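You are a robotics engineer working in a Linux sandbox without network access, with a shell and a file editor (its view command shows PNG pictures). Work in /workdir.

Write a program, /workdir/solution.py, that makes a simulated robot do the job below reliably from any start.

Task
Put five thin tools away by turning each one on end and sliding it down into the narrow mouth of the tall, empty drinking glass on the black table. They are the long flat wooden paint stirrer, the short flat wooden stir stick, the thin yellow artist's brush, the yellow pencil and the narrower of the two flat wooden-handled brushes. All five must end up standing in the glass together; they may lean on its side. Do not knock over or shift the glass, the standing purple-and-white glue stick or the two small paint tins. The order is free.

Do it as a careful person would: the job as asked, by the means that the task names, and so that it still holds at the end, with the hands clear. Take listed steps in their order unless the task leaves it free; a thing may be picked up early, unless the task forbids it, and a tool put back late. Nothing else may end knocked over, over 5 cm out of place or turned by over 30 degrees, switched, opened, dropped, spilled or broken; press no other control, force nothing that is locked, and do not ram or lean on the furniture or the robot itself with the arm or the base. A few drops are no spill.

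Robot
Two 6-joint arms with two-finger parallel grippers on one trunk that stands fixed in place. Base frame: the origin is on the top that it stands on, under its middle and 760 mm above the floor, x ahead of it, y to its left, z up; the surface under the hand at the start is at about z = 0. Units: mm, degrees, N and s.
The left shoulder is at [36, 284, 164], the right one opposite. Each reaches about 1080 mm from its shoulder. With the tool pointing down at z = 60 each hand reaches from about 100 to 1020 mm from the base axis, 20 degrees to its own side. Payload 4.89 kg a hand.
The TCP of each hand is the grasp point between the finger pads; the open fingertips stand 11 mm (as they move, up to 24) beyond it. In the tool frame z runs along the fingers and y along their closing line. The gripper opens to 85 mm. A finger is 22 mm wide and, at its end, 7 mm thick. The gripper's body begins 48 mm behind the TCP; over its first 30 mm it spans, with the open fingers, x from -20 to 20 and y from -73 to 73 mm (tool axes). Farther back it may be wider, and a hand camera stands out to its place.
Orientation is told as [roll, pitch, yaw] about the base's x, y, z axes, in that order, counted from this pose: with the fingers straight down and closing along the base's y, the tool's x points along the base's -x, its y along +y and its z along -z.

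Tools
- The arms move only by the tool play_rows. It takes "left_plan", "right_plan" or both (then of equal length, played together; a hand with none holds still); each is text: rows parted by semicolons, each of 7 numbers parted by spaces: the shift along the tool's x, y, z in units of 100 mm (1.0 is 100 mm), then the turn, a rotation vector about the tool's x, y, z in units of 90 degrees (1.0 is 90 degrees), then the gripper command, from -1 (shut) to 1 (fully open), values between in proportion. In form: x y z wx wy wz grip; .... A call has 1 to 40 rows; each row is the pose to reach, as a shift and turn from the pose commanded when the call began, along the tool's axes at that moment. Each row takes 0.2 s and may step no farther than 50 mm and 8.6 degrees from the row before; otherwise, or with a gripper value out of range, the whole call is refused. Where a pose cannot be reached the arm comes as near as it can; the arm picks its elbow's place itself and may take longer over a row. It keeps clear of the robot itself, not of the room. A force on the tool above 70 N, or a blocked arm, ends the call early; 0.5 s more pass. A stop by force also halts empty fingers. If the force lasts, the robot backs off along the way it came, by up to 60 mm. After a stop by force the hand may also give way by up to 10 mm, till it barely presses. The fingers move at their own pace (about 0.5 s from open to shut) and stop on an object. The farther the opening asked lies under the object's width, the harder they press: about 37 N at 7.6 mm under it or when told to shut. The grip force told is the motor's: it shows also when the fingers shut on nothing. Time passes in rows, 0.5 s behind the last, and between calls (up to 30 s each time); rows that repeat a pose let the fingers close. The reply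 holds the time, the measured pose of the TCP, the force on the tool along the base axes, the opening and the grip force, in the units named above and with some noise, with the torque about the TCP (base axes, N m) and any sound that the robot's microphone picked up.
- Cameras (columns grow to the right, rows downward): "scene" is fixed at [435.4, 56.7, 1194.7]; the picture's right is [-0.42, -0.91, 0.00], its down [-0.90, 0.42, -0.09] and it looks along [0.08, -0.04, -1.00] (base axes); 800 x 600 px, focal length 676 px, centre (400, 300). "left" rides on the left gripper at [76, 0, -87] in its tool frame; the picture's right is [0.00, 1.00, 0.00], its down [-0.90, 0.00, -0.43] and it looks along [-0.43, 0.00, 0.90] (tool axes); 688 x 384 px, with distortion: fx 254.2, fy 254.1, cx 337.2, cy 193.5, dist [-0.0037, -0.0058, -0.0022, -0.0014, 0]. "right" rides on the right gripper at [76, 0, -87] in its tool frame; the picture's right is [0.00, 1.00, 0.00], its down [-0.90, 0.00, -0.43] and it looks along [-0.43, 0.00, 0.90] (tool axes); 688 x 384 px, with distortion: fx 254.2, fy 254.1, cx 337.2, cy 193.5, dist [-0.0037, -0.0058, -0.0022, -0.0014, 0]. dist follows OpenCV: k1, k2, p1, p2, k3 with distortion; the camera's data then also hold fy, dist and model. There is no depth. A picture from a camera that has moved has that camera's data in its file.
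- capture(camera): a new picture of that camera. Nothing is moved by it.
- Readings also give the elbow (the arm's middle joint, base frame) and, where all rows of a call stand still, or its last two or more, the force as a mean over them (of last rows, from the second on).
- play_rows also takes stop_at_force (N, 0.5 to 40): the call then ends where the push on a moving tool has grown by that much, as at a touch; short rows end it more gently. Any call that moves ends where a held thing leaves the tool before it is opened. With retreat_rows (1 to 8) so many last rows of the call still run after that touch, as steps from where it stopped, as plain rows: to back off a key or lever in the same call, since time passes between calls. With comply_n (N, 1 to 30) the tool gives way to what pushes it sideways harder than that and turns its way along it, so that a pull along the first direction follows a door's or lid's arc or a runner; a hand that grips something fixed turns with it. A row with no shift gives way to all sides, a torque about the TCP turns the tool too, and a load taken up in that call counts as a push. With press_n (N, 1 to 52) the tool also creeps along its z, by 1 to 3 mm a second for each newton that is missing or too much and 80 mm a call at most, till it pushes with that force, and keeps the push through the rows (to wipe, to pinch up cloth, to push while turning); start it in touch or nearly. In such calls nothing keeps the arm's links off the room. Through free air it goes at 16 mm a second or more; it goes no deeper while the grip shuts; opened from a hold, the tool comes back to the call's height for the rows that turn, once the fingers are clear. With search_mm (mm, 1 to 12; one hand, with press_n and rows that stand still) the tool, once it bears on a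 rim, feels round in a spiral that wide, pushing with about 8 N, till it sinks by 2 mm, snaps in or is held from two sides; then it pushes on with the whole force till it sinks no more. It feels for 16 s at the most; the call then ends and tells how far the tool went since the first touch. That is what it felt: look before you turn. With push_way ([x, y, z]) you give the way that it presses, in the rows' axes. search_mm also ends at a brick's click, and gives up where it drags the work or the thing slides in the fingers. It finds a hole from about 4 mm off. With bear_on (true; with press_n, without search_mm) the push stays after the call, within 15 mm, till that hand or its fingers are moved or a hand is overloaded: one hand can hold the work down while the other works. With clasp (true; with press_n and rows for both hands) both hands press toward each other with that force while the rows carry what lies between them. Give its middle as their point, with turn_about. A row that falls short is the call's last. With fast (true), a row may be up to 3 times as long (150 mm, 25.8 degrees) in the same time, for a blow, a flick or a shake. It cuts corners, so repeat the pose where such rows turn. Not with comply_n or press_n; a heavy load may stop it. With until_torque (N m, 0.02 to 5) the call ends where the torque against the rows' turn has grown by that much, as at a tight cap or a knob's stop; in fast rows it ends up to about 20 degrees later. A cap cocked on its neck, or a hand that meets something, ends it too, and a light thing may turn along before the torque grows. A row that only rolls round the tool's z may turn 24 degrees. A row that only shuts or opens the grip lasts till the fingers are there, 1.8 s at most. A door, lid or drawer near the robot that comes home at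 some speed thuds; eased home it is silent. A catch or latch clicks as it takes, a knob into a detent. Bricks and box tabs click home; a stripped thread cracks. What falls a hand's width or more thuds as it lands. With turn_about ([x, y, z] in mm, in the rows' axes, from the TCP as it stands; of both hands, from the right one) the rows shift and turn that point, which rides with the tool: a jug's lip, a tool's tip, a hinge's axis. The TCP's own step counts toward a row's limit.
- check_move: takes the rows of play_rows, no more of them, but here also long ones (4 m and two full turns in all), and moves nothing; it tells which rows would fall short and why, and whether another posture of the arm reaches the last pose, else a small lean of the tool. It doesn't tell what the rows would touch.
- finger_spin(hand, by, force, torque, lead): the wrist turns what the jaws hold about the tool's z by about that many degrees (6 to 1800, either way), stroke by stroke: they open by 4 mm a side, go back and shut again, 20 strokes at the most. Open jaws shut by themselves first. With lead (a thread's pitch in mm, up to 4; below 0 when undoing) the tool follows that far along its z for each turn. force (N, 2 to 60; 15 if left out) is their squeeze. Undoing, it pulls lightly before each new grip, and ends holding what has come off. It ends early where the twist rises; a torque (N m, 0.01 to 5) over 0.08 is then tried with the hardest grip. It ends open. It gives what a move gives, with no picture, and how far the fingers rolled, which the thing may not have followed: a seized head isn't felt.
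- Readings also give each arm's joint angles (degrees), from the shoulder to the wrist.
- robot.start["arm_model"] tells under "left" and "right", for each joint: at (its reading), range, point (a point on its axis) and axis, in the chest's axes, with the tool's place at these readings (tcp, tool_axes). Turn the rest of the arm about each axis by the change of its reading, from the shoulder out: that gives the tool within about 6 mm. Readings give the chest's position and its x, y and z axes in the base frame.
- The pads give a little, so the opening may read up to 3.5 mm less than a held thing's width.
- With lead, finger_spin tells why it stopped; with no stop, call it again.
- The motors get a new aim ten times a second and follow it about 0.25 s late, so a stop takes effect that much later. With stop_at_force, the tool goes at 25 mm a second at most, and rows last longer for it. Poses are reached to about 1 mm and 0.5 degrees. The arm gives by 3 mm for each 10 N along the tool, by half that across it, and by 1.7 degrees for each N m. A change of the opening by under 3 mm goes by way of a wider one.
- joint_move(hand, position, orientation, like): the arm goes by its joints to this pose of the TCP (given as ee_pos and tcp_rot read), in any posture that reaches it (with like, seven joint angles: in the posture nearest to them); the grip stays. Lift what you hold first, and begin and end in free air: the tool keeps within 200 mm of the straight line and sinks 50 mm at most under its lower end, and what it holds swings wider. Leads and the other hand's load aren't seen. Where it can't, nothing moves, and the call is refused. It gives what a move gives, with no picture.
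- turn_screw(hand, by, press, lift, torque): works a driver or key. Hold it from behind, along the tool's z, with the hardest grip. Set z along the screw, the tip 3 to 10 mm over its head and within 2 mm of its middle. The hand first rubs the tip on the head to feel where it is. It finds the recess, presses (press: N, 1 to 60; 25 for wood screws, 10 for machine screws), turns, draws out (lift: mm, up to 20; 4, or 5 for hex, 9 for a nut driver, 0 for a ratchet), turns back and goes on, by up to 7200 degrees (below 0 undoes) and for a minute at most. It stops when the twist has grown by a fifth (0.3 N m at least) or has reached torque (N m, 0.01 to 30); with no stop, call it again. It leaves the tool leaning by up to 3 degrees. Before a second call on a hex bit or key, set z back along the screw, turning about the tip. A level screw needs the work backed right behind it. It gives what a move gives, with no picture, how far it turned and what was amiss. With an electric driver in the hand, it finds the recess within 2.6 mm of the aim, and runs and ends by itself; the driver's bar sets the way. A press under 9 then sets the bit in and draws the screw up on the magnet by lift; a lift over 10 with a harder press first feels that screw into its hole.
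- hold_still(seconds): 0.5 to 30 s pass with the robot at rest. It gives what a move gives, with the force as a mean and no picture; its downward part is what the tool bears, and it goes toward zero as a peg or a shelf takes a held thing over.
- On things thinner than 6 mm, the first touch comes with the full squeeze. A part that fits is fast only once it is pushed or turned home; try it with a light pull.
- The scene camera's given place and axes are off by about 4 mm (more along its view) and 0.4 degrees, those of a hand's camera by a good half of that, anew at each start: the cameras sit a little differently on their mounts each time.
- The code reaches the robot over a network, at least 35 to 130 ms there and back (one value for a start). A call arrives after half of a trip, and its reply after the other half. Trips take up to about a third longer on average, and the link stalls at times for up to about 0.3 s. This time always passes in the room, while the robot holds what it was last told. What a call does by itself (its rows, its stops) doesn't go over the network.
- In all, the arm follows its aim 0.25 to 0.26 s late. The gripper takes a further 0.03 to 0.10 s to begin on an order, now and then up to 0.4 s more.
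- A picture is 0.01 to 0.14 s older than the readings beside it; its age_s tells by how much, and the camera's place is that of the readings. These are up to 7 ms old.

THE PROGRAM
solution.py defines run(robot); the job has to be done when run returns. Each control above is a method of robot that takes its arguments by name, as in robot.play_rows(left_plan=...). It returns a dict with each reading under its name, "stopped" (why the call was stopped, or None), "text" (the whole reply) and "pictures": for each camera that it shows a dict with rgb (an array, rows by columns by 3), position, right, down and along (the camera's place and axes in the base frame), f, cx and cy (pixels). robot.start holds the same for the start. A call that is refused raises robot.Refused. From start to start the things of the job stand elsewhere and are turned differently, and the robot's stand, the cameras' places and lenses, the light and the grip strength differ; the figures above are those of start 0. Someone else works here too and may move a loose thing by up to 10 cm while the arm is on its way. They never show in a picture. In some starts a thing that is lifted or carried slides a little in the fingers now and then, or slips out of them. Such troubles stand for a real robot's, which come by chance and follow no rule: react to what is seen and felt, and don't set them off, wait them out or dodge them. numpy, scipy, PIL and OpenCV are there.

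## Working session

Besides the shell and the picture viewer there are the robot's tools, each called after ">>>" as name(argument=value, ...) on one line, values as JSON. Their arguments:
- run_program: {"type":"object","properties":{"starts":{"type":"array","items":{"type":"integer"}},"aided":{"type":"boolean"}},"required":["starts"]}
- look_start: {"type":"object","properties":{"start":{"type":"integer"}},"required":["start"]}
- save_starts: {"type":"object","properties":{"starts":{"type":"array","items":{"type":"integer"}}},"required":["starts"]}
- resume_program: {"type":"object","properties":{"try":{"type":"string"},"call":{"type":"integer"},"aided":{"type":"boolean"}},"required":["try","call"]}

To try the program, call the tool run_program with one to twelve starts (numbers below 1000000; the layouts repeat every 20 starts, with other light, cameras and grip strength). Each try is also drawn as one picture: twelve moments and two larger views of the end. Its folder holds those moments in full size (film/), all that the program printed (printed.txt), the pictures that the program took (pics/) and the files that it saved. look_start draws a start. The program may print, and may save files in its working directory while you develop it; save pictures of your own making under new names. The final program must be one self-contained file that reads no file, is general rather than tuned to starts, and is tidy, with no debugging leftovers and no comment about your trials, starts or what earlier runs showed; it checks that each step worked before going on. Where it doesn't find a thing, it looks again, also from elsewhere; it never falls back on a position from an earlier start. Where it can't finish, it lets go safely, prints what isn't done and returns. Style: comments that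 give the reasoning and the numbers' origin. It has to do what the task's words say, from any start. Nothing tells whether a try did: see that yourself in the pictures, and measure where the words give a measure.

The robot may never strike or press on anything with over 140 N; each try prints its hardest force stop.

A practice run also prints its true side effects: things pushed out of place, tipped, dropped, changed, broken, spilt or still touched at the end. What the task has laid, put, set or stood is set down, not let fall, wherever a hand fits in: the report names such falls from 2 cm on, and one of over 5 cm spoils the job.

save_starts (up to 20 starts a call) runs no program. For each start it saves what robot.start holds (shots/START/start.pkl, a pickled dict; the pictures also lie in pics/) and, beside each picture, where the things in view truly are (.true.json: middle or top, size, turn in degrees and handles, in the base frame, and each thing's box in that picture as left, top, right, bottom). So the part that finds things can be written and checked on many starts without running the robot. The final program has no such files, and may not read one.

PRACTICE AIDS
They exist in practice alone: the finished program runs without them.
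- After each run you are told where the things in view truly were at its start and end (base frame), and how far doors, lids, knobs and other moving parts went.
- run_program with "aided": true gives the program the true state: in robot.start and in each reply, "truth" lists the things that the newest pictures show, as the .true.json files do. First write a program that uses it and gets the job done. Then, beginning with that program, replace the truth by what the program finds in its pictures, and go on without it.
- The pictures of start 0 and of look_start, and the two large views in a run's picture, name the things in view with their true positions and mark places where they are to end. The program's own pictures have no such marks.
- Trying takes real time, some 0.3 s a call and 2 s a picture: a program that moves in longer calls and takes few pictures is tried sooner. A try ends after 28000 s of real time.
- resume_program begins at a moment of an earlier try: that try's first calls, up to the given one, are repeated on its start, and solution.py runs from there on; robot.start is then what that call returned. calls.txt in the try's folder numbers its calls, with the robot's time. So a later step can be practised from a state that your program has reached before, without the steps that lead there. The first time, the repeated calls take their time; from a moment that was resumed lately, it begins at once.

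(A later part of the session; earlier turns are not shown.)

```bash
cd /workdir && cat src/e_*.py
```

```text
# ---------------------------------------------------------------- keeping clear, and planning

def cylinder_balls(xy, radius, height, lowest=0.0):
    """The side and top of an upright cylinder as balls (rows of x, y, z and radius)."""
    size = min(radius, 8.0)
    rings = [(radius - size, z, 12) for z in np.arange(height - 2 * size, lowest, -12)] \
        + [(r, height - size, 14) for r in np.arange(radius - 2 * size, 0, -14)] + [(radius - size, height - size, 5)]
    return np.array([(xy[0] + r * np.cos(a), xy[1] + r * np.sin(a), z, size) for r, z, pitch in rings
                     for a in np.linspace(0, 2 * np.pi, int(2 * np.pi * r / pitch) + 1, endpoint=False)])


def hand_boxes(opening):
    """The hand as boxes in the tool frame, mirrored in y: their low corners, their high corners,
    and how far each is padded all round. The first two are a finger's thin end and its holder;
    the others are about 3 mm larger than side views of the hand show them."""
    half, tip = opening / 2, fingertip(opening)
    boxes = np.array([(-11, half, tip - 10, 11, half + 7, tip, 0),
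                      (-11, half, tip - 38, 11, half + 15, tip - 10, 0),
                      (-23, 0, -38, 23, half + 40, tip - 38, 0),            # the fingers' links
                      (-23, 0, -80, 23, 66 + half / 4, -38, 0),
                      (0, 0, -180, 0, 0, -105, 42),                         # the round body
                      (-58, 0, -175, -30, 17, -80, 4),                      # the block and plug on its back
                      (40, 0, -125, 98, 14, -75, 6)], float)                # the camera
    return boxes[:, :3], boxes[:, 3:6], boxes[:, 6]


def arm_balls(pose, corners):
    """The forearm and the wrist's three housings: 45 mm in radius, and 62 at the joints."""
    flange = pose[0] - 160 * pose[1][:, 2]
    ends = np.vstack([corners, flange])
    links = [np.linspace(a, b, n) for a, b, n in zip(ends, ends[1:], (9, 3, 3, 3))]
    return np.vstack([np.c_[np.vstack(links), np.full(18, 45)], np.c_[corners, np.full(4, 62)]])


class Room:
    """What is known to be where. `lying` and `inside` (the glass) map names to (tool, lie)."""

    def __init__(self):
        self.round = {kind: [] for kind in ROUND}
        self.glass = None
        self.lying, self.inside = {}, {}
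        self.doubts = []        # balls round places where something may stand
        self.bedded = set()     # the names of tools that seem to lie on something flat, as on the canvas
        self.misses = []        # where the fingers have failed to take a tool

    @property
    def top(self):
        """The height of the glass with all that stands in it."""
        return max([GLASS_HEIGHT] + [lie.at(tool.length)[2] for tool, lie in self.inside.values()])

    def is_taken(self, tool, lie):
        """Whether another tool is known to be along most of this lie."""
        points = np.c_[lie.at(np.linspace(0, tool.length, 9)), np.zeros(9)]
        return any(np.median([ball_gap(point[None], other.balls(its_lie)) for point in points]) < 2
                   for name, (other, its_lie) in {**self.lying, **self.inside}.items() if name != tool.name)

    def is_in_glass(self, tool, lie):
        middle = lie.at(tool.length / 2)
        return abs(lie.axis[2]) > 0.8 and np.linalg.norm(middle[:2] - self.glass) < GLASS_MOUTH + 5

    def obstacles(self, arm, but=None):
        """Everything that an arm must keep clear of, as balls: but for one tool, by its name."""
        parts = [cylinder_balls(xy, ROUND[kind][0] + 2, ROUND[kind][1] + 1)
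                 for kind in ("stand", "cup", "tin", "glue") for xy in self.round[kind]]
        # The jar, tub and bottles on the stand reach 132 mm from its middle and are up to 192 mm high.
        parts += [cylinder_balls(xy, 132, 195, 68) for xy in self.round["stand"]]
        parts += self.doubts + ([] if self.glass is None else [cylinder_balls(self.glass, 32, GLASS_HEIGHT)])
        parts += [tool.balls(lie) for name, (tool, lie) in {**self.lying, **self.inside}.items() if name != but]
        other = arm.other
        hand = np.array([(0, -40, -5, 32), (0, 40, -5, 32), (0, -35, -55, 45), (0, 35, -55, 45),
                         (0, 0, -110, 50), (-45, 0, -100, 28), (75, 0, -100, 42)], float)
        parts += [arm_balls(other.pose, other.chain.forward(other.joints)[1]),
                  np.c_[other.pose[0] + hand[:, :3] @ other.pose[1].T, hand[:, 3]]]
        if other.held:
            parts.append(other.held[0].balls(other.held[1].out_of(other.pose)))
        return np.vstack(parts)


def gaps(arm, joints, opening, obstacles, pose=None):
    """How far the fingers' ends, and how far the rest of the arm, are from the nearest obstacle.
    Flat things are not mapped (canvas, rag, beads: up to 25 mm), so the hand's body stays above
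    that, and the arm above the 45 mm of a cup that may have been overlooked."""
    model_pose, corners = arm.chain.forward(joints)
    place, axes = pose or model_pose
    (low, high, padding), links = hand_boxes(opening), arm_balls(model_pose, corners)
    near = obstacles[np.abs(obstacles[:, :3] - place).max(1) < 260]
    local = (near[:, None, :3] - place) @ axes
    local[..., 1] = np.abs(local[..., 1])
    apart = np.linalg.norm(np.maximum(np.maximum(low - local, local - high), 0), axis=2) - near[:, 3:]
    apart = apart.min(0, initial=999) - padding
    down = axes[2] * [1, 0, 1]
    lowest = place[2] + np.minimum(low * down, high * down).sum(1) - high[:, 1] * abs(axes[2, 1]) - padding
    return apart[:2].min(), min(apart[2:].min(), lowest[2:].min() - 12, lowest[4:].min() - 25,
                                ball_gap(links, obstacles), np.min(links[:, 2] - links[:, 3]) - 45)


def pose_gaps(arm, pose, opening, obstacles):
    """As gaps(), for a pose; far below zero if the arm does not reach it."""
    joints = arm.chain.inverse(pose)
    return (-99, -99) if joints is None else gaps(arm, joints, opening, obstacles, pose)


def travel_gap(arm, joints, obstacles):
    """The least gap of an arm and of what it holds, which both keep some way above the table."""
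    if joints is None:
        return -99
    pose = arm.chain.forward(joints)[0]
    least = min(*gaps(arm, joints, max(arm.opening, arm.asked), obstacles), pose[0][2] - 25)
    if arm.held:
        balls = arm.held[0].balls(arm.held[1].out_of(pose))[::5]
        least = min(least, ball_gap(balls, obstacles), balls[:, 2].min() - 10)
    return least


def line_is_clear(arm, pose, shift, obstacles, wanted):
    """Whether a straight move from a pose keeps the wanted gap."""
    steps = np.linspace(0, shift, int(np.linalg.norm(shift) / 12) + 2)[1:]
    return all(travel_gap(arm, arm.chain.inverse(shifted(pose, step)), obstacles) > wanted for step in steps)


def plan_way_out(room, arm):
    """The least level shift after which the way up is free: a tool may have lain under another."""
    obstacles = room.obstacles(arm)
    wanted = min(20, travel_gap(arm, arm.joints, obstacles)) - 2
    shifts = [0 * UP] + [away * heading(way) for away in range(20, 200, 20) for way in range(0, 360, 30)]
    return next((shift for shift in shifts if line_is_clear(arm, shifted(arm.pose, shift), 150 * UP, obstacles, wanted)
                 and line_is_clear(arm, arm.pose, shift, obstacles, wanted)), 0 * UP)


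def plan_route(room, arm, goal):
    """A way to a pose with 20 mm to spare, or with as much as its two ends have; None if there is
    none. It goes straight up, swings over and comes straight down, as low as it can, and is told
    as the swing's two ends, each a pose with its joint angles."""
    obstacles = room.obstacles(arm)

    def places_over(pose, joints):
        wanted, places = min(20, travel_gap(arm, joints, obstacles)) - 3, [(pose, joints)]
        for rise in (50, 60, 80, 100):
            if not line_is_clear(arm, pose, rise * UP, obstacles, wanted):
                break
            pose = shifted(pose, rise * UP)
            places.append((pose, arm.chain.inverse(pose)))
        return places

    end = arm.chain.inverse(goal)
    swings = [] if end is None else product(places_over(arm.pose, arm.joints), places_over(goal, end))
    for up, over in sorted(swings, key=lambda swing: sum(pose[0][2] for pose, _ in swing)):
        count = int(np.abs(up[1] - over[1]).max() / np.radians(2)) + 2
        if all(travel_gap(arm, joints, obstacles) > 20 for joints in np.linspace(up[1], over[1], count)):
            return up, over
    return None


# Where a camera has what it looks at (tool frame): well above the fingers in its picture, or
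# 35 degrees to the side, which lets it look down on a thing without the hand being over it.
AHEAD, ASIDE = np.array([-0.31, 0, 0.95]), np.array([0, 0.57, 0.82])


def looking_pose(room, arm, target, away, yaw, lift=0.0, roll=0.0, sight=AHEAD):
    """A pose whose camera sees a point from `away` mm or as much farther, or turned as little, as
    it takes to keep clear."""
    obstacles = room.obstacles(arm)
    for swerve, share in ((0, 1), (0, 0.5), (40, 1), (-40, 1), (90, 0.5), (-90, 0.5), (180, 0.5)):
        axes = turn(heading(yaw + swerve) * np.radians(roll * share)) @ hand_axes(yaw + swerve, lift * share)
        for more in (0, 40, 80, 140):
            pose = target - axes @ (arm.mount.place + (away + more) * sight), axes
            if min(pose_gaps(arm, pose, 85, obstacles)) > 25:
                return pose
    raise NoWay(f"the {arm.side} camera has no place to look from")


# With a tool standing on the glass's floor, the fingers are 3 mm above the rim at this station.
RIM_STATION = GLASS_HEIGHT - GLASS_FLOOR + 3
# A tool that cannot be held that high is let go at most this far above the floor.
MOST_DROP = 17.0


def fingertip_low(pose, opening):
    """The height of the fingertips' lower corner."""
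    return pose[0][2] + fingertip(opening) * pose[1][2, 2] - 11 * abs(pose[1][2, 0])


class Grasp:
    """The fingers close across a tool's width and meet its axis at `slant` degrees, the hand
    leaning toward its upper end, and the camera toward its foot unless `flipped`. The fingertips'
    deeper corner lies `depth` mm under the axis at `station`, or as deep as the surface under the
    tool allows; `play` is the gap at either side before closing."""

    def __init__(self, tool, lie, bedded, slant, station, depth, play, flipped=False):
        self.tool, self.lie, self.station, self.play = tool, lie, station, play
        self.choices = bedded, slant, station, depth, play, flipped
        # The fingertips stay half a mm above the surface.
        height = tool.thickness / 2 - 0.5 if bedded else (lie.at(station)[2] - 0.5) / max(lie.normal[2], 0.01)
        self.depth, self.on_surface = min(depth, height), height < depth
        sine, cosine = np.sin(np.radians(slant)), np.cos(np.radians(slant))
        # The other corner of the 22 mm wide fingertip is the lowest point once the tool is upright.
        self.drop = max(0.0, RIM_STATION - (station - 22 * sine))
        # The stations that the pads cover, where a flat tool's whole edge counts.
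        under = self.depth + tool.flat * tool.thickness / 2
        first = station - min(under * sine / max(cosine, 1e-6), 22 / sine - under * cosine / sine)
        last = station + under * cosine / sine
        self.cover = min(last, tool.solid[1]) - max(first, tool.solid[0])
        self.width = 2 * tool.half_width(np.linspace(first, last, 9)).max()
        self.opening = self.width + 2 * play
        x, z = cosine * lie.normal - sine * lie.axis, -sine * lie.normal - cosine * lie.axis
        corner = lie.at(station) - self.depth * lie.normal
        axes = np.column_stack([x, lie.across, z])
        self.pose = corner + 11 * x - fingertip(self.width) * z, axes * [-1, -1, 1] if flipped else axes

    def at(self, lie):
        """The same grasp for a slightly different lie."""
        return Grasp(self.tool, Lie(lie.foot, lie.axis, self.lie.across), *self.choices)

    def above(self, height):
        return shifted(self.pose, height * self.lie.normal)


def grasp_options(room, tool, lie, for_glass):
    """Grasps of a tool counted from one of its ends, with costs that count like mm of missing
    clearance. For the glass the fingers take the upper end, at a slant that has the hand pointing
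    14 to 35 degrees down at the mouth, since a level hand would bring the wrist near the table.
    Other grasps only serve to carry the tool to where there is room."""
    if for_glass:
        ways = product((55, 62, 69, 76), tool.solid[1] + np.array([10, 6, 2, -2, -6, -12]), [False])
    else:
        ways = product((90, 76, 69, 60, 50), np.arange(tool.solid[0] + 22, tool.solid[1], 6), (False, True))
    # The hand may lean to either side of a round tool, which gets a finger out of a narrow gap.
    for (slant, station, flipped), roll in product(ways, (0,) if tool.flat else (0, -20, 20, -45, 45)):
        # The end of a fingertip rides up over a thin tool on a surface, where its corner does not.
        if tool.thickness < 5 and slant > 70 \
                or sum(np.linalg.norm(lie.at(station) - miss) < 12 for miss in room.misses) > 1:
            continue
        rolled = Lie(lie.foot, lie.axis, turn(lie.axis * np.radians(roll)) @ np.cross(UP, lie.axis))
        group = []
        for depth in (3.5, 6, 10, 15):
            if roll and lie.at(station)[2] < depth + 16:        # the lower finger would meet the table
                break
            for play in (6, 4, 2.7, 2):
                grasp = Grasp(tool, rolled, tool.name in room.bedded, slant, station, depth, play, flipped)
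                # The farther inside the pads a tool lies, the farther it may slide before it is lost.
                cost = 0.3 * max(0, 13 - grasp.cover) + 0.03 * max(0, 22 - grasp.cover) + 0.3 * (6 - play) \
                    + 0.2 * max(0, 6 - grasp.depth) + 0.08 * (15 - grasp.depth) + 0.03 * abs(roll)
                if for_glass:
                    cost += 0.2 * grasp.drop + 0.03 * abs(slant - 62)
                else:
                    cost += 0.02 * (90 - slant) + 0.03 * abs(station - 11 - tool.length / 2) \
                        + 2 * (not tool.may_stand) + flipped
                if grasp.cover > min(6, 1.5 * tool.thickness) and (grasp.drop <= MOST_DROP or not for_glass):
                    group.append((cost, grasp))
            if grasp.on_surface:
                break
        if group:
            yield sorted(group, key=lambda option: option[0])


def plan_grasp(room, arm, tool, lie, for_glass):
    """The best grasp that keeps clear of everything else, or None."""
    groups = [group for way_up, its_lie in ((tool, lie), (tool.upended, lie.upended(tool.length)))
              if way_up.may_stand or not for_glass for group in grasp_options(room, way_up, its_lie, for_glass)]
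    obstacles = room.obstacles(arm, but=tool.name)
    best_cost, best = np.inf, None
    for group in sorted(groups, key=lambda group: group[0][0]):
        for cost, grasp in group:
            rest = 0
            for height in (0, 15, 40):
                if cost >= best_cost:
                    break
                fingers, rest = pose_gaps(arm, grasp.above(height), grasp.opening, obstacles)
                # While another kind of grasp is left to try, a finger wants a gap 4.5 mm wider than
                # itself. As the last resort it may graze a neighbour, which gives way.
                tight = min(fingers - 1, fingers + grasp.play - 4.5) < 0 if for_glass else fingers < -0.5
                cost += np.inf if tight or rest < 0 else max(0, 4 - fingers) + 0.05 * max(0, 25 - rest)
            if cost < best_cost:
                best_cost, best = cost, grasp
            if rest < -12:      # the grasps of a group differ by less than that
                break
    return best


def plan_slide(room, arm, tool, lie):
    """For a tool that the fingers cannot get round: a pose of the shut fingers on top of it, and
    the shift along its length that brings it to where they can."""
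    obstacles, balls = room.obstacles(arm, but=tool.name), tool.balls(lie)
    for away in (40, -40, 70, -70, 110, -110, 150, -150):
        shifts = np.linspace(0, away * unit(lie.axis * [1, 1, 0]), abs(away) // 10 + 1)
        gaps_on_way = [ball_gap(balls + np.r_[shift, 0], obstacles) for shift in shifts]
        # There has to be room 10 mm before the end, as the tool may lag behind the fingers.
        if min(gaps_on_way) < min(1, gaps_on_way[0]) - 1 \
                or not plan_grasp(room, arm, tool, Lie(lie.foot + shifts[-2], lie.axis), for_glass=False):
            continue
        best_gap, best = 0, None
        for lift, yaw, station in product((0, 15, -15, 30), range(0, 360, 30), np.linspace(*tool.solid, 7)):
            axes = hand_axes(yaw, lift)
            # The fingertips touch with their lower edge.
            top = lie.at(station) + UP * min(tool.thickness / 2, tool.half_width(station))
            pose = top - fingertip(0) * axes[:, 2] + 11 * np.sign(axes[2, 0].round(3)) * axes[:, 0], axes
            gap = np.inf
            for shift in (*shifts[::2], 40 * UP, shifts[-1] + 40 * UP):
                gap = min(gap, 12 - 0.1 * abs(lift), *pose_gaps(arm, shifted(pose, shift), 0, obstacles))
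                if gap <= best_gap:
                    break
            else:
                best_gap, best = gap, pose
        if best:
            return best, shifts[-1]
    raise Setback("the fingers find no room to take it")


def carrying_pose(in_hand, lie):
    """The hand's pose that brings a held tool to a lie."""
    axes = np.column_stack([lie.axis, lie.across, lie.normal]) @ np.vstack([in_hand.axis, in_hand.across, in_hand.normal])
    return lie.foot - axes @ in_hand.foot, axes


def plan_lay_down(room, arm, clutter):
    """A lie for the held tool on plain table or cloth near by, if possible with room to take it
    for the glass, and the hand's pose that brings it or the fingertips down there."""
    (tool, in_hand), (grid, marks) = arm.held, clutter
    now = in_hand.out_of(arm.pose)
    middles = np.c_[grid.xy[::6, ::6].reshape(-1, 2), np.full(grid.xy[::6, ::6].size // 2, tool.thickness / 2)]
    options = []
    for swerve in range(-180, 180, 20):
        axis = heading(bearing(now.across) - 90 + swerve)
        # 15 mm beyond either end and 30 mm to either side, for the fingers.
        patch = np.array([s * axis + t * np.cross(UP, axis) for t in (-30, -10, 10, 30)
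                          for s in np.linspace(-1, 1, 15) * (tool.length / 2 + 15)])
        cells = ((middles[:, None] + patch)[..., :2] - grid.low) / grid.cell
        worst = ndimage.map_coordinates(marks, np.moveaxis(cells, -1, 0), order=0, cval=1).max(1)
        costs = np.linalg.norm(middles - now.at(tool.length / 2), axis=1) + abs(swerve) + 1500 * np.maximum(worst, 0.12)
        options += [(costs[i], middles[i], axis) for i in np.flatnonzero(worst < 0.35)]
    options = sorted(options, key=lambda option: option[0])[:2000]
    # A flat tool that has turned its faces to the pads is set down askew, so that it tips over flat.
    roll = np.radians(20) * (tool.flat and arm.opening < 12)
    obstacles = room.obstacles(arm)
    for needs_room, (_, middle, axis) in product((True, False), options):
        lie = Lie(middle - axis * tool.length / 2, axis)
        if ball_gap(tool.balls(lie)[::5], obstacles) < 35:
            continue
        pose = carrying_pose(in_hand, Lie(lie.foot, axis, turn(axis * roll) @ lie.across))
        pose = shifted(pose, max(0.0, -fingertip_low(pose, arm.opening)) * UP)
        way_up, its_lie = (tool, lie) if tool.may_stand else (tool.upended, lie.upended(tool.length))
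        then = Grasp(way_up, its_lie, False, 66, way_up.solid[1], 6, 6)
        if pose_gaps(arm, pose, arm.opening + 12, obstacles)[1] > 5 * needs_room \
                and (not needs_room or min(pose_gaps(arm, then.pose, then.opening, obstacles)) > 8) \
                and plan_route(room, arm, shifted(pose, 45 * UP)):
            return lie, pose
    raise Setback("there is no free place to lay it down")


# The hand comes at the glass on this heading: from its own side, and away from the stand.
APPROACH = -30.0
# The order of the work, and where each tool's axis is to meet the glass's floor and the level of
# its rim, in mm (ahead, to the left) of its middle as the hand sees it. Each leans toward its own
# part of the wall and leaves the near side free for the next; short before long, so that no tool
# already standing is in the fingers' way.
SLOTS = {STICK: ((13, 0), (22, 0)), NARROW_BRUSH: ((4, 0), (14, 0)), ARTIST_BRUSH: ((-4, -13), (1, -21)),
         PENCIL: ((-4, 14), (1, 21)), PADDLE: ((-12, 0), (-17, 0))}


def plan_way_in(room, arm, slot, blocked, rng):
    """The lie on the glass's floor that the held tool can reach by sliding along its own axis, as
    near its slot as the others allow, and away from lies that proved `blocked`. Also tells how
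    far above that lie the fingers have to stop; below zero, how much deeper they could go."""
    tool, in_hand = arm.held
    count = 3000
    spread = rng.uniform(0, 1, (count, 1, 1)) ** 2
    spread[0] = 0
    aside = spread * rng.normal(0, 14, (count, 2, 2))
    swerve = np.round(spread[:, 0, 0] * rng.normal(0, 3, count)).clip(-5, 5) * 15
    to_base = turn(UP * np.radians(APPROACH))[:2, :2]
    ends = np.dstack([room.glass + (np.array(slot) + aside) @ to_base.T,
                      np.tile([GLASS_FLOOR, GLASS_HEIGHT], (count, 1))])
    lies = Lie(ends[:, 0], ends[:, 1] - ends[:, 0], heading(APPROACH + swerve + 90).T)

    def half_width(stations):
        """Of the room that it sweeps: all that is lower on the tool passes each station."""
        return np.interp(stations, tool.outline[:, 0], np.maximum.accumulate(tool.outline[:, 1]))

    # The wall must not be touched at all: 0.5 N at the rim would begin to tip the glass.
    stations = np.array([1, 14, 70, GLASS_HEIGHT - GLASS_FLOOR])
    half = half_width(stations)
    radius = np.minimum(half, tool.thickness / 2)
    wall = np.interp(stations, [0, stations[-1]], [GLASS_WELL, GLASS_MOUTH]) - radius
    to_wall = np.min([wall - np.linalg.norm((lies.at(stations) + side * (half - radius)[:, None]
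                                             * lies.across[:, None])[..., :2] - room.glass, axis=2)
                      for side in (-1, 1)], axis=(0, 2))
    to_others = np.full(count, 9.0)
    for other, lie in room.inside.values():
        balls = other.balls(lie)[::2]
        along, across, normal = [way @ balls[:, :3].T - np.sum(way * lies.foot, 1, keepdims=True)
                                 for way in (lies.axis, lies.across, lies.normal)]
        half = half_width(along)
        radius = np.minimum(half, tool.thickness / 2)
        apart = np.hypot(np.maximum(np.abs(across) - half + radius, 0), normal) - radius - balls[:, 3]
        to_others = np.minimum(to_others, apart.min(1))
    costs = 0.1 * np.linalg.norm(aside, axis=2).sum(1) + 0.02 * np.abs(swerve) \
        + 1.5 * np.maximum(0, 3 - to_wall) + np.maximum(0, 2.5 - to_others) + np.where(to_wall < 1.5, np.inf, 0)
    for lie in blocked:
        costs += 0.5 * np.maximum(0, 14 - np.linalg.norm(lie.at([0, stations[-1]]) - ends, axis=2).sum(1))

    obstacles = room.obstacles(arm)
    best_cost, best = np.inf, None
    for i in np.argsort(costs)[:300]:
        if costs[i] >= best_cost:
            break
        lie = lies.pick(i)
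        pose = carrying_pose(in_hand, lie)
        drop = max(-10.0, GLASS_HEIGHT + 3 - fingertip_low(pose, arm.opening))
        fingers, rest = np.min([pose_gaps(arm, shifted(pose, (max(drop, 0) + rise) * lie.axis), arm.opening + 7, obstacles)
                                for rise in (0, 20, 150)], axis=0)
        cost = costs[i] + 0.7 * max(0, 2 - fingers) + 0.3 * max(0, 5 - rest)
        if rest > -3 and drop < MOST_DROP + 6 and cost < best_cost:
            best_cost, best = cost, (lie, drop)
    if best is None:
        raise Setback("it cannot be brought into the glass as it is held")
    LOG('way in', round(best_cost, 1), 'ab', (best[0].at([0, 136])[:, :2] - room.glass) @ to_base, 'drop', round(best[1], 1), 'az', round(bearing(-best[0].normal)))  #D
    return best
```

```bash
cd /workdir && cat src/f_*.py
```

```text
# ---------------------------------------------------------------- the job

# Where each camera looks over the table from, as (eye, yaw, lift). Together they see all that the
# left arm reaches from several sides, and the fingers stay above everything on the table.
SURVEY = {"right": [((250, -200, 380), 0, 0), ((420, -330, 400), 90, 0), ((680, -250, 400), 70, 10),
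                    ((400, -50, 380), -80, -10), ((330, -130, 330), 10, -25)],
          "left": [((400, 330, 400), 0, 0), ((650, 330, 400), 10, 0), ((800, 330, 380), -90, 0),
                   ((720, 80, 380), -10, 10), ((620, 160, 400), -90, -10), ((560, 0, 400), 70, 0),
                   ((420, 80, 400), 0, 0), ((300, -80, 380), -30, -10)]}
PARKED = {"left": np.array([330.0, 470.0, 400.0]), "right": np.array([330.0, -470.0, 400.0])}

# A tool's true lie scores 0.35 to 0.7, and what merely resembles it up to 0.27. Where it is
# expected anyway and only a part of it may show, less will do.
FOUND, CONFIRMED = 0.32, 0.22


class Job:
    """The left hand takes the tools. The right one lends its camera, to see from the side how a
    tool sits in the fingers and how it stands in the glass."""

    def __init__(self, robot):
        self.robot = robot
        self.hand, self.watcher = Arm(robot, "left"), Arm(robot, "right")
        self.hand.other, self.watcher.other = self.watcher, self.hand
        self.room = Room()
        self.rng = np.random.default_rng(0)
        self.views, self.clutter, self.surveys = [], None, 0
        self.lost = {}      # by a tool's name: round which point to look for it anew

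    # ------------------------------------------------------------ moving and looking

    def travel(self, arm, goal):
        """To a pose, if need be by way of the arm's parking place."""
        route = plan_route(self.room, arm, goal)
        if route is None and goal[0] is not PARKED[arm.side]:
            self.park(arm)
            route = plan_route(self.room, arm, goal)
        if route is None:
            raise NoWay(f"the {arm.side} arm has no clear way")
        arm.swing(route, goal)

    def park(self, arm):
        if np.linalg.norm(arm.pose[0] - PARKED[arm.side]) > 20:
            self.travel(arm, (PARKED[arm.side], HAND_DOWN))

    def look_at(self, arm, target, *how):
        """A view of a point; see looking_pose()."""
        arm.asked = 85.0
        self.travel(arm, looking_pose(self.room, arm, target, *how))
        return arm.look()

    def look_round(self, arm, target, away, ways):
        """Views of a point in several ways, as for looking_pose(): those that the arm can take."""
        views = []
        for way in ways:
            with suppress(NoWay):
                views.append(self.look_at(arm, target, away, *way))
        return views

    def survey(self):
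        """Looks the whole table over, from other places each time, and finds all there is on it."""
        room, views = self.room, []
        aside = heading(120.0 * self.surveys) * 50 * (self.surveys > 0)
        self.surveys += 1
        for arm, other in ((self.watcher, self.hand), (self.hand, self.watcher)):
            self.park(other)
            arm.asked = 85.0
            for eye, yaw, lift in SURVEY[arm.side]:
                pose = arm.eye_pose(eye + aside, yaw, lift)
                clear = [shifted(pose, rise * UP) for rise in (0, 80)
                         if min(pose_gaps(arm, shifted(pose, rise * UP), 85, room.obstacles(arm))) > 25]
                if clear and plan_route(room, arm, clear[0]):
                    self.travel(arm, clear[0])
                    views.append(arm.look())
        self.views = views
        calibrate(views, [self.hand.mount, self.watcher.mount])
        LOG('calibrated', self.hand.mount.error, self.watcher.mount.error)  #D
        self.clutter = clutter_map(views)
        room.round = find_round_things(views)
        LOG('round', room.round)  #D
        if room.glass is None:
            self.find_glass(self.hand, room.round["glass"])
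        if room.glass is not None:
            room.lying.clear()
            self.spot([tool for tool in SLOTS if tool.name not in room.inside], views)
        for view in views:      # only their features are needed from now on
            view.blurred.clear()

    def spot(self, tools, views):
        """Notes where tools lie outside the glass. The best fits claim their places first, as the
        stir stick also fits half of the paint stirrer."""
        room, votes = self.room, Votes(views)
        fits = [(score, tool, lie) for tool in tools for score, lie in search_tool(views, votes, tool, self.rng)]
        unseen = set(tools)
        for score, tool, lie in sorted(fits, key=lambda fit: -fit[0]):
            if tool in unseen: LOG('spot', tool.name, round(score, 2), room.is_taken(tool, lie), DESC(tool, lie))  #D
            if score > FOUND and tool in unseen and not room.is_taken(tool, lie):
                unseen.remove(tool)
                if not room.is_in_glass(tool, lie):
                    room.lying[tool.name] = tool, rested(tool, lie)
                    wide = wide_brush_beside(views, lie, self.rng) if tool is NARROW_BRUSH else None
                    if wide:
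                        room.lying[WIDE_BRUSH.name] = WIDE_BRUSH, wide

    def search(self, tool, near):
        """For a tool that is not where it was: first round a point, then over the whole table.
        Tells whether it was found."""
        lying = self.room.lying
        lying.pop(tool.name, None)
        self.park(self.watcher)
        views = self.look_round(self.hand, np.r_[near[:2], 20], 330,
                                ((0, 12, 0), (0, -15, 25), (0, -15, -25), (-80, -5, 0)))
        if len(views) > 1:
            self.spot([tool], views)
        if tool.name not in lying:
            self.survey()
        return tool.name in lying

    def find_glass(self, arm, places):
        """Checks the places that may be the glass from close by, and tells whether one of them is.
        Its rim scores 0.34 to 0.57 there, and anything else up to 0.22."""
        room, best, least = self.room, None, 0.25
        room.doubts = [cylinder_balls(xy, 32 + 8 * bool(room.inside), room.top) for xy in places]
        for xy in places[:4]:
            views = self.look_round(arm, np.r_[xy, GLASS_HEIGHT], 190, ((0, 5, 0), (0, -18, 25), (0, -18, -25)))
            if len(views) < 2:
                continue
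            xy, score = fit_glass(views, xy, self.rng)
            LOG('glass', xy, score)  #D
            if score > least:
                best, least = xy, score
            if score > 0.33:
                break
        if best is None:
            return False
        room.doubts = []
        if room.glass is None or np.linalg.norm(best - room.glass) > 5:
            for _, lie in room.inside.values():
                lie.foot[:2] += best - room.glass
            room.glass = best
        return True

    # ------------------------------------------------------------ taking a tool

    def examine(self, tool):
        """Two close views from either side of a tool. Tells them, once they show it where it was
        last seen, and brings its lie and those of its neighbours up to date."""
        room = self.room
        for _ in range(4):
            if tool.name in self.lost or tool.name not in room.lying:
                if not self.search(tool, self.lost.pop(tool.name, room.glass)):
                    raise Setback("it is nowhere to be seen")
            lie = room.lying[tool.name][1]
            # Facing as it will for the grasp spares the wrist a half turn.
            grasp = plan_grasp(room, self.hand, tool, lie, for_glass=True)
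            middle, yaw = lie.at(tool.length / 2), bearing((grasp.lie if grasp else lie).axis)
            views = [self.look_at(self.hand, middle, 120 + 0.55 * tool.length, yaw, -12, roll) for roll in (-27, 27)]
            neighbours = [other for other, its_lie in room.lying.values()
                          if other is not tool and ball_gap(other.balls(its_lie), tool.balls(lie)) < 30]
            if neighbours:      # a finger has only 2 or 3 mm to spare between them
                calibrate(self.views + views, [self.hand.mount, self.watcher.mount])
                LOG('calibrated', self.hand.mount.error, self.watcher.mount.error)  #D
            for each in [tool] + neighbours:
                expected = room.lying[each.name][1]
                seen, score = find_near(views, each, expected, self.rng)
                LOG('close', each.name, round(score, 2), 'roll', round(np.degrees(np.arcsin(seen.across[2]))), DESC(each, seen))  #D
                seen = rested(each, seen)
                if score > 0.9 * FOUND and seen.off(expected, each.length) < 12:
                    room.lying[each.name] = each, seen
                elif each in SLOTS:
                    self.lost[each.name] = expected.at(each.length / 2)
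            # A neighbour that has gone may now be in the fingers' way.
            for other in neighbours:
                if other.name in self.lost:
                    self.search(other, self.lost.pop(other.name))
            if tool.name in room.lying and tool.name not in self.lost:
                return views
        raise Setback("it does not stay where it was seen")

    def slide_free(self, tool):
        """Slides a tool along its length, under the shut fingertips, to where it can be taken."""
        hand, lie = self.hand, self.room.lying[tool.name][1]
        pose, shift = plan_slide(self.room, hand, tool, lie)
        LOG('slide', pose[0] - lie.foot, np.degrees(np.arccos(-pose[1][2, 2])), shift)  #D
        hand.grip(0)
        self.travel(hand, shifted(pose, 40 * UP))
        hand.line(shifted(pose, 14 * UP))
        hand.settle(shifted(pose, 14 * UP))
        if hand.feel(shifted(pose, -6 * UP), force=2.5, step=1.0):
            # The rubber pads hold it better than the table does; 4 N is 50 times its weight.
            hand.play([shifted(hand.pose, step) for step in np.linspace(0, shift, 25)],
                      press_n=4, push_way=(-UP @ hand.pose[1]).tolist())
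            self.room.lying[tool.name] = tool, Lie(lie.foot + shift, lie.axis, lie.across)
        hand.line(shifted(hand.pose, 40 * UP))

    def take(self, tool):
        """Picks a tool up. Tells whether it is held in a way that serves for the glass."""
        hand, room = self.hand, self.room
        self.park(self.watcher)
        for _ in range(3):
            views = self.examine(tool)
            lie = room.lying[tool.name][1]
            for_glass = plan_grasp(room, hand, tool, lie, for_glass=True)
            grasp = for_glass or plan_grasp(room, hand, tool, lie, for_glass=False)
            if not grasp:
                self.slide_free(tool)
                continue
            LOG('grasp', bool(for_glass), grasp.tool is tool, grasp.choices, round(grasp.depth, 1), 'roll', round(np.degrees(np.arcsin(grasp.lie.across[2]))), 'cover', round(grasp.cover, 1), 'drop', round(grasp.drop, 1), pose_gaps(hand, grasp.pose, grasp.opening, room.obstacles(hand, but=tool.name)))  #D
            hand.grip(grasp.opening)
            self.travel(hand, grasp.above(40))
            hand.line(grasp.above(22))
            # A last look, since things get moved while the arm is on its way.
            view, lie = hand.look(), lie if grasp.tool is tool else lie.upended(tool.length)
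            seen, score = fit_lie([view], grasp.tool, lie, [4, 1.5, 0, 1.5, 0, 0], self.rng)
            ends = [0, tool.length]  #D
            LOG('last look', round(score, 2), round(lie_score([view], grasp.tool, lie), 2), (seen.at(ends) - lie.at(ends)).ravel())  #D
            if score > CONFIRMED and seen.off(lie, tool.length) < 5:
                break
            hand.line(grasp.above(60))
        else:
            raise Setback("it does not stay where it was seen")
        lie = rested(grasp.tool, fit_lie(views + [view], grasp.tool, lie, [1.5, 0.7, 1.5, 0.7, 1.5, 0], self.rng)[0])
        LOG('final lie', DESC(grasp.tool, lie))  #D
        grasp = grasp.at(lie)

        self.close_on(grasp)
        del room.lying[tool.name]
        room.bedded.discard(tool.name)
        hand.line(shifted(hand.pose, 25 * grasp.lie.normal))
        room.misses.clear()
        drawn_out = shifted(hand.pose, plan_way_out(room, hand))
        LOG('way out', drawn_out[0] - hand.pose[0])  #D
        hand.line(drawn_out, shifted(drawn_out, 25 * UP))
        hand.look()  #D
        # Less than its width between the pads means that it has turned over.
        return bool(for_glass) and hand.opening > grasp.width - 3.5

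    def close_on(self, grasp):
        """Goes down round a tool and shuts the fingers on it."""
        hand, room, lie = self.hand, self.room, grasp.lie
        room.misses.append(lie.at(grasp.station))       # until the tool is lifted
        hand.line(grasp.above(grasp.depth + 8))
        hand.settle(grasp.above(grasp.depth + 8))
        # The fingertips find the surface under a tool by touch. The table's height is known well,
        # that of anything else only from the pictures.
        hand.feel(grasp.above(-4 * grasp.on_surface), force=2.5, step=1.0)
        early = (hand.pose[0] - grasp.pose[0]) @ lie.normal
        LOG('down', (hand.pose[0] - grasp.pose[0]) @ np.column_stack([lie.axis, lie.across, lie.normal]), hand.force)  #D
        if early > (4.5 if grasp.tool.name in room.bedded else 2.5):
            room.bedded.add(grasp.tool.name)
            hand.line(grasp.above(40))
            raise Setback("the fingers met something on the way down")
        hand.grip(0)
        LOG('shut', hand.opening, grasp.width, hand.force)  #D
        if hand.is_empty or hand.opening > grasp.width + 3.5:
            hand.grip(grasp.opening)
            hand.line(grasp.above(40))
            raise Setback("the fingers did not close on it")
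        # Closing has brought it midway between the fingers.
        in_hand = lie.into(hand.pose)
        hand.held = grasp.tool, Lie(in_hand.foot * [1, 0, 1], in_hand.axis * [1, 0, 1], in_hand.across * [0, 1, 0])

    def lay_down(self):
        """Lays the held tool flat on a free place."""
        hand = self.hand
        tool = hand.held[0]
        self.park(self.watcher)
        lie, pose = plan_lay_down(self.room, hand, self.clutter)
        LOG('lay down', DESC(tool, lie))  #D
        self.travel(hand, shifted(pose, 45 * UP))
        touched = hand.feel(shifted(pose, 12 * UP), force=2.5, step=5) \
            or hand.feel(shifted(pose, -3 * UP), force=2.5, step=1.5)
        if touched and hand.pose[0][2] > pose[0][2] + 10:
            # One end has come down first. A firmer push swings it flat between the pads.
            hand.feel(shifted(pose, 3 * UP), force=8, step=1.5)
        LOG('laid', touched, hand.pose[0] - pose[0], hand.force)  #D
        if touched:
            hand.line(shifted(hand.pose, 1.0 * UP))
        self.let_go(12)
        self.room.lying[tool.name] = (tool, lie) if tool in SLOTS else (tool.upended, lie.upended(tool.length))
        hand.line(shifted(hand.pose, 50 * UP))

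    def let_go(self, wider):
        self.hand.held = None
        self.hand.grip(self.hand.opening + wider)

    # ------------------------------------------------------------ the glass

    def watch(self):
        """The right camera's view of the glass and of what hangs over it, square to the hand."""
        return self.look_at(self.watcher, np.r_[self.room.glass, 130], 350, APPROACH + 90, 28)

    def measure_hold(self):
        """Finds how the tool sits in the fingers, where it may have slid or swung."""
        hand = self.hand
        views = [self.watch(), hand.look()]
        tool, in_hand = hand.held
        lie, score = find_in_fingers(views, tool, in_hand, hand.pose, self.rng)
        LOG('in hand', round(score, 2), [round(lie_score([v], tool, lie), 2) for v in views], ((lie.at([0, tool.length]) - in_hand.out_of(hand.pose).at([0, tool.length])) @ np.column_stack([lie.axis, lie.across, lie.normal])).ravel(), DESC(tool, lie))  #D
        if score < CONFIRMED:
            raise Setback("it is not seen in the fingers")
        hand.held = tool, lie.into(hand.pose)

    def glass_has_stayed(self):
        """The right camera looks down on the rim, past the hand that waits over it. One such view
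        scores 0.31 and more, and places the glass within 5 mm."""
        glass = self.room.glass
        views = self.look_round(self.watcher, np.r_[glass, GLASS_HEIGHT], 230, [(APPROACH, 0, 0, ASIDE)])
        xy, score = fit_glass(views, glass, self.rng) if views else (glass, 0)
        LOG('glass check', round(score, 2), xy - glass, [np.linalg.norm(view.eye - np.r_[glass, GLASS_HEIGHT]).round() for view in views])  #D
        return score > 0.28 and np.linalg.norm(xy - glass) < 6

    def follow_glass(self):
        """Finds the glass again, within the 10 cm that it may have been moved."""
        was = self.room.glass
        self.park(self.hand)
        views = self.look_round(self.watcher, np.r_[was, GLASS_HEIGHT], 300,
                                ((0, 10, 0), (0, -18, 25), (0, -18, -25), (60, -25, 0)))
        places = [xy for _, xy in rim_peaks(views, "glass") if np.linalg.norm(xy - was) < 130] if views else []
        if not self.find_glass(self.watcher, places + [was]):
            raise Setback("the glass is not where it was")
        self.park(self.watcher)

    def hover(self, slot):
        """Turns the held tool on end over the glass, its foot above all that stands in there."""
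        lie, _ = plan_way_in(self.room, self.hand, slot, [], self.rng)
        rise = self.room.top - GLASS_FLOOR + 25
        self.travel(self.hand, shifted(carrying_pose(self.hand.held[1], lie), rise * lie.axis))

    def stand_in_glass(self, slot):
        """Slides the held tool down to the glass's floor and lets go."""
        hand, room = self.hand, self.room
        self.hover(slot)
        if not self.glass_has_stayed():
            self.follow_glass()
            self.hover(slot)
        blocked = []
        for _ in range(4):
            self.measure_hold()
            tool, in_hand = hand.held
            lie, drop = plan_way_in(room, hand, slot, blocked, self.rng)
            pose = carrying_pose(in_hand, lie)
            entry = shifted(pose, (room.top - GLASS_FLOOR + 12) * lie.axis)
            hand.line(entry)
            hand.settle(entry)
            # Long rows for most of the way, short ones for a gentle touch of the floor.
            if not hand.feel(shifted(pose, (max(drop, 0) + 10) * lie.axis), force=2.0, step=7):
                hand.feel(shifted(pose, drop * lie.axis), force=2.0, step=1.2)
            reached = in_hand.out_of(hand.pose)
            LOG('inserted', reached.foot - lie.foot, hand.force, DESC(tool, reached))  #D
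            if reached.foot[2] < GLASS_FLOOR + max(MOST_DROP, drop + 4):
                break
            blocked.append(lie)
            hand.line(shifted(hand.pose, (room.top + 25 - reached.foot[2]) * lie.axis))
        else:
            raise Setback("its way into the glass is blocked")
        self.let_go(7)
        room.inside[tool.name] = tool, Lie(np.r_[reached.foot[:2], GLASS_FLOOR], reached.axis, reached.across)
        hand.line(shifted(hand.pose, -55 * hand.pose[1][:, 2]))

    def look_into_glass(self, newcomer):
        """Finds how the tools stand in the glass. Tells whether the newcomer is seen among them."""
        room = self.room
        mouth = np.r_[room.glass, 110]
        views = [self.look_at(self.hand, mouth, 250, APPROACH, 22), self.watch(),
                 self.look_at(self.hand, mouth, 250, APPROACH, -5, -35)]
        LOG('glass after', *fit_glass(views[::2], room.glass, self.rng))  #D
        upright = Lie(np.r_[room.glass, GLASS_FLOOR], UP)
        guesses = [room.inside[newcomer.name]] if newcomer.name in room.inside \
            else [(newcomer, upright), (newcomer.upended, upright)]
        (seen, score), tool = max(((find_in_glass(views, tool, lie, room.glass, self.rng), tool)
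                                   for tool, lie in guesses), key=lambda fit: fit[0][1])
        LOG('newcomer', tool.name, round(score, 2), room.is_taken(tool, seen), DESC(tool, seen))  #D
        is_there = score > FOUND + 0.08 * room.is_taken(tool, seen)
        if is_there:
            room.inside[tool.name] = tool, seen
        for name, (tool, lie) in room.inside.items():
            if name != newcomer.name:
                # They hide each other, so one is taken to have moved only if that fits clearly better.
                seen, score = find_in_glass(views, tool, lie, room.glass, self.rng)
                LOG('standing', name, round(score, 2), round(lie_score(views, tool, lie), 2), room.is_taken(tool, seen), DESC(tool, seen))  #D
                if score > max(FOUND, lie_score(views, tool, lie) + 0.04) and not room.is_taken(tool, seen):
                    room.inside[name] = tool, seen
        return is_there

    # ------------------------------------------------------------ all of it

    def put_away(self, tool):
        room = self.room
        if not self.take(tool):
            self.lay_down()
            if not self.take(tool):
                raise Setback("it cannot be held by its end")
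        self.stand_in_glass(SLOTS[tool])
        if not self.look_into_glass(tool):
            # The others may hide it: it counts as inside if it is nowhere on the table.
            released = room.inside.pop(tool.name)
            if self.search(tool, room.glass):
                raise Setback("it did not stay in the glass")
            room.inside[tool.name] = released

    def recover(self, tool):
        """After a setback: the hand comes free and empty, and what it has dropped is looked for."""
        hand, room = self.hand, self.room
        if hand.held and hand.is_empty:
            hand.held, self.lost[tool.name] = None, hand.pose[0]
            # Until it is found, it may as well have come to stand in the glass or against it.
            room.doubts = [cylinder_balls(room.glass, 45, GLASS_FLOOR + tool.length)]
        if hand.held:
            self.lay_down()
        elif hand.pose[0][2] < 260:
            hand.line(shifted(hand.pose, 60 * UP))
        if tool.name in self.lost:
            if not self.search(tool, self.lost.pop(tool.name)):
                self.look_into_glass(tool)
        room.doubts = []

    def do(self):
        room = self.room
        for _ in range(3):
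            if room.glass is None:
                self.survey()
        if room.glass is None:
            raise Setback("the glass is nowhere to be seen")
        # Six tries for each tool, and four more at the end, when the others are out of its way.
        troubled = None
        for tool in [tool for tries in (6, 4) for tool in SLOTS for _ in range(tries)]:
            try:
                if troubled:
                    self.recover(troubled)
                    troubled = None
                if tool.name not in room.inside:
                    LOG('=====', tool.name)  #D
                    self.put_away(tool)
            except (Setback, self.robot.Refused) as setback:
                troubled = troubled or tool
                print(f"{troubled.name}: {setback}")
                LOG('SETBACK', setback)  #D
        if troubled:
            self.recover(troubled)

    def withdraw(self):
        """Both hands end empty and away from the things. What is still held is set down there."""
        hand = self.hand
        if hand.is_empty:
            hand.held = None
        for arm in (self.watcher, hand):
            self.park(arm)
        if hand.held:
            hand.feel(shifted(hand.pose, -hand.pose[0][2] * UP), force=4, step=4)
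            self.let_go(20)
            hand.line(shifted(hand.pose, 150 * UP))


def run(robot):
    job = Job(robot)
    for step in (job.do, job.withdraw):
        try:
            step()
        except (Setback, robot.Refused) as setback:
            print(f"stopped: {setback}")
    left = [tool.name for tool in SLOTS if tool.name not in job.room.inside]
    print("not in the glass: " + ", ".join(left) if left else "all five tools stand in the glass")
```

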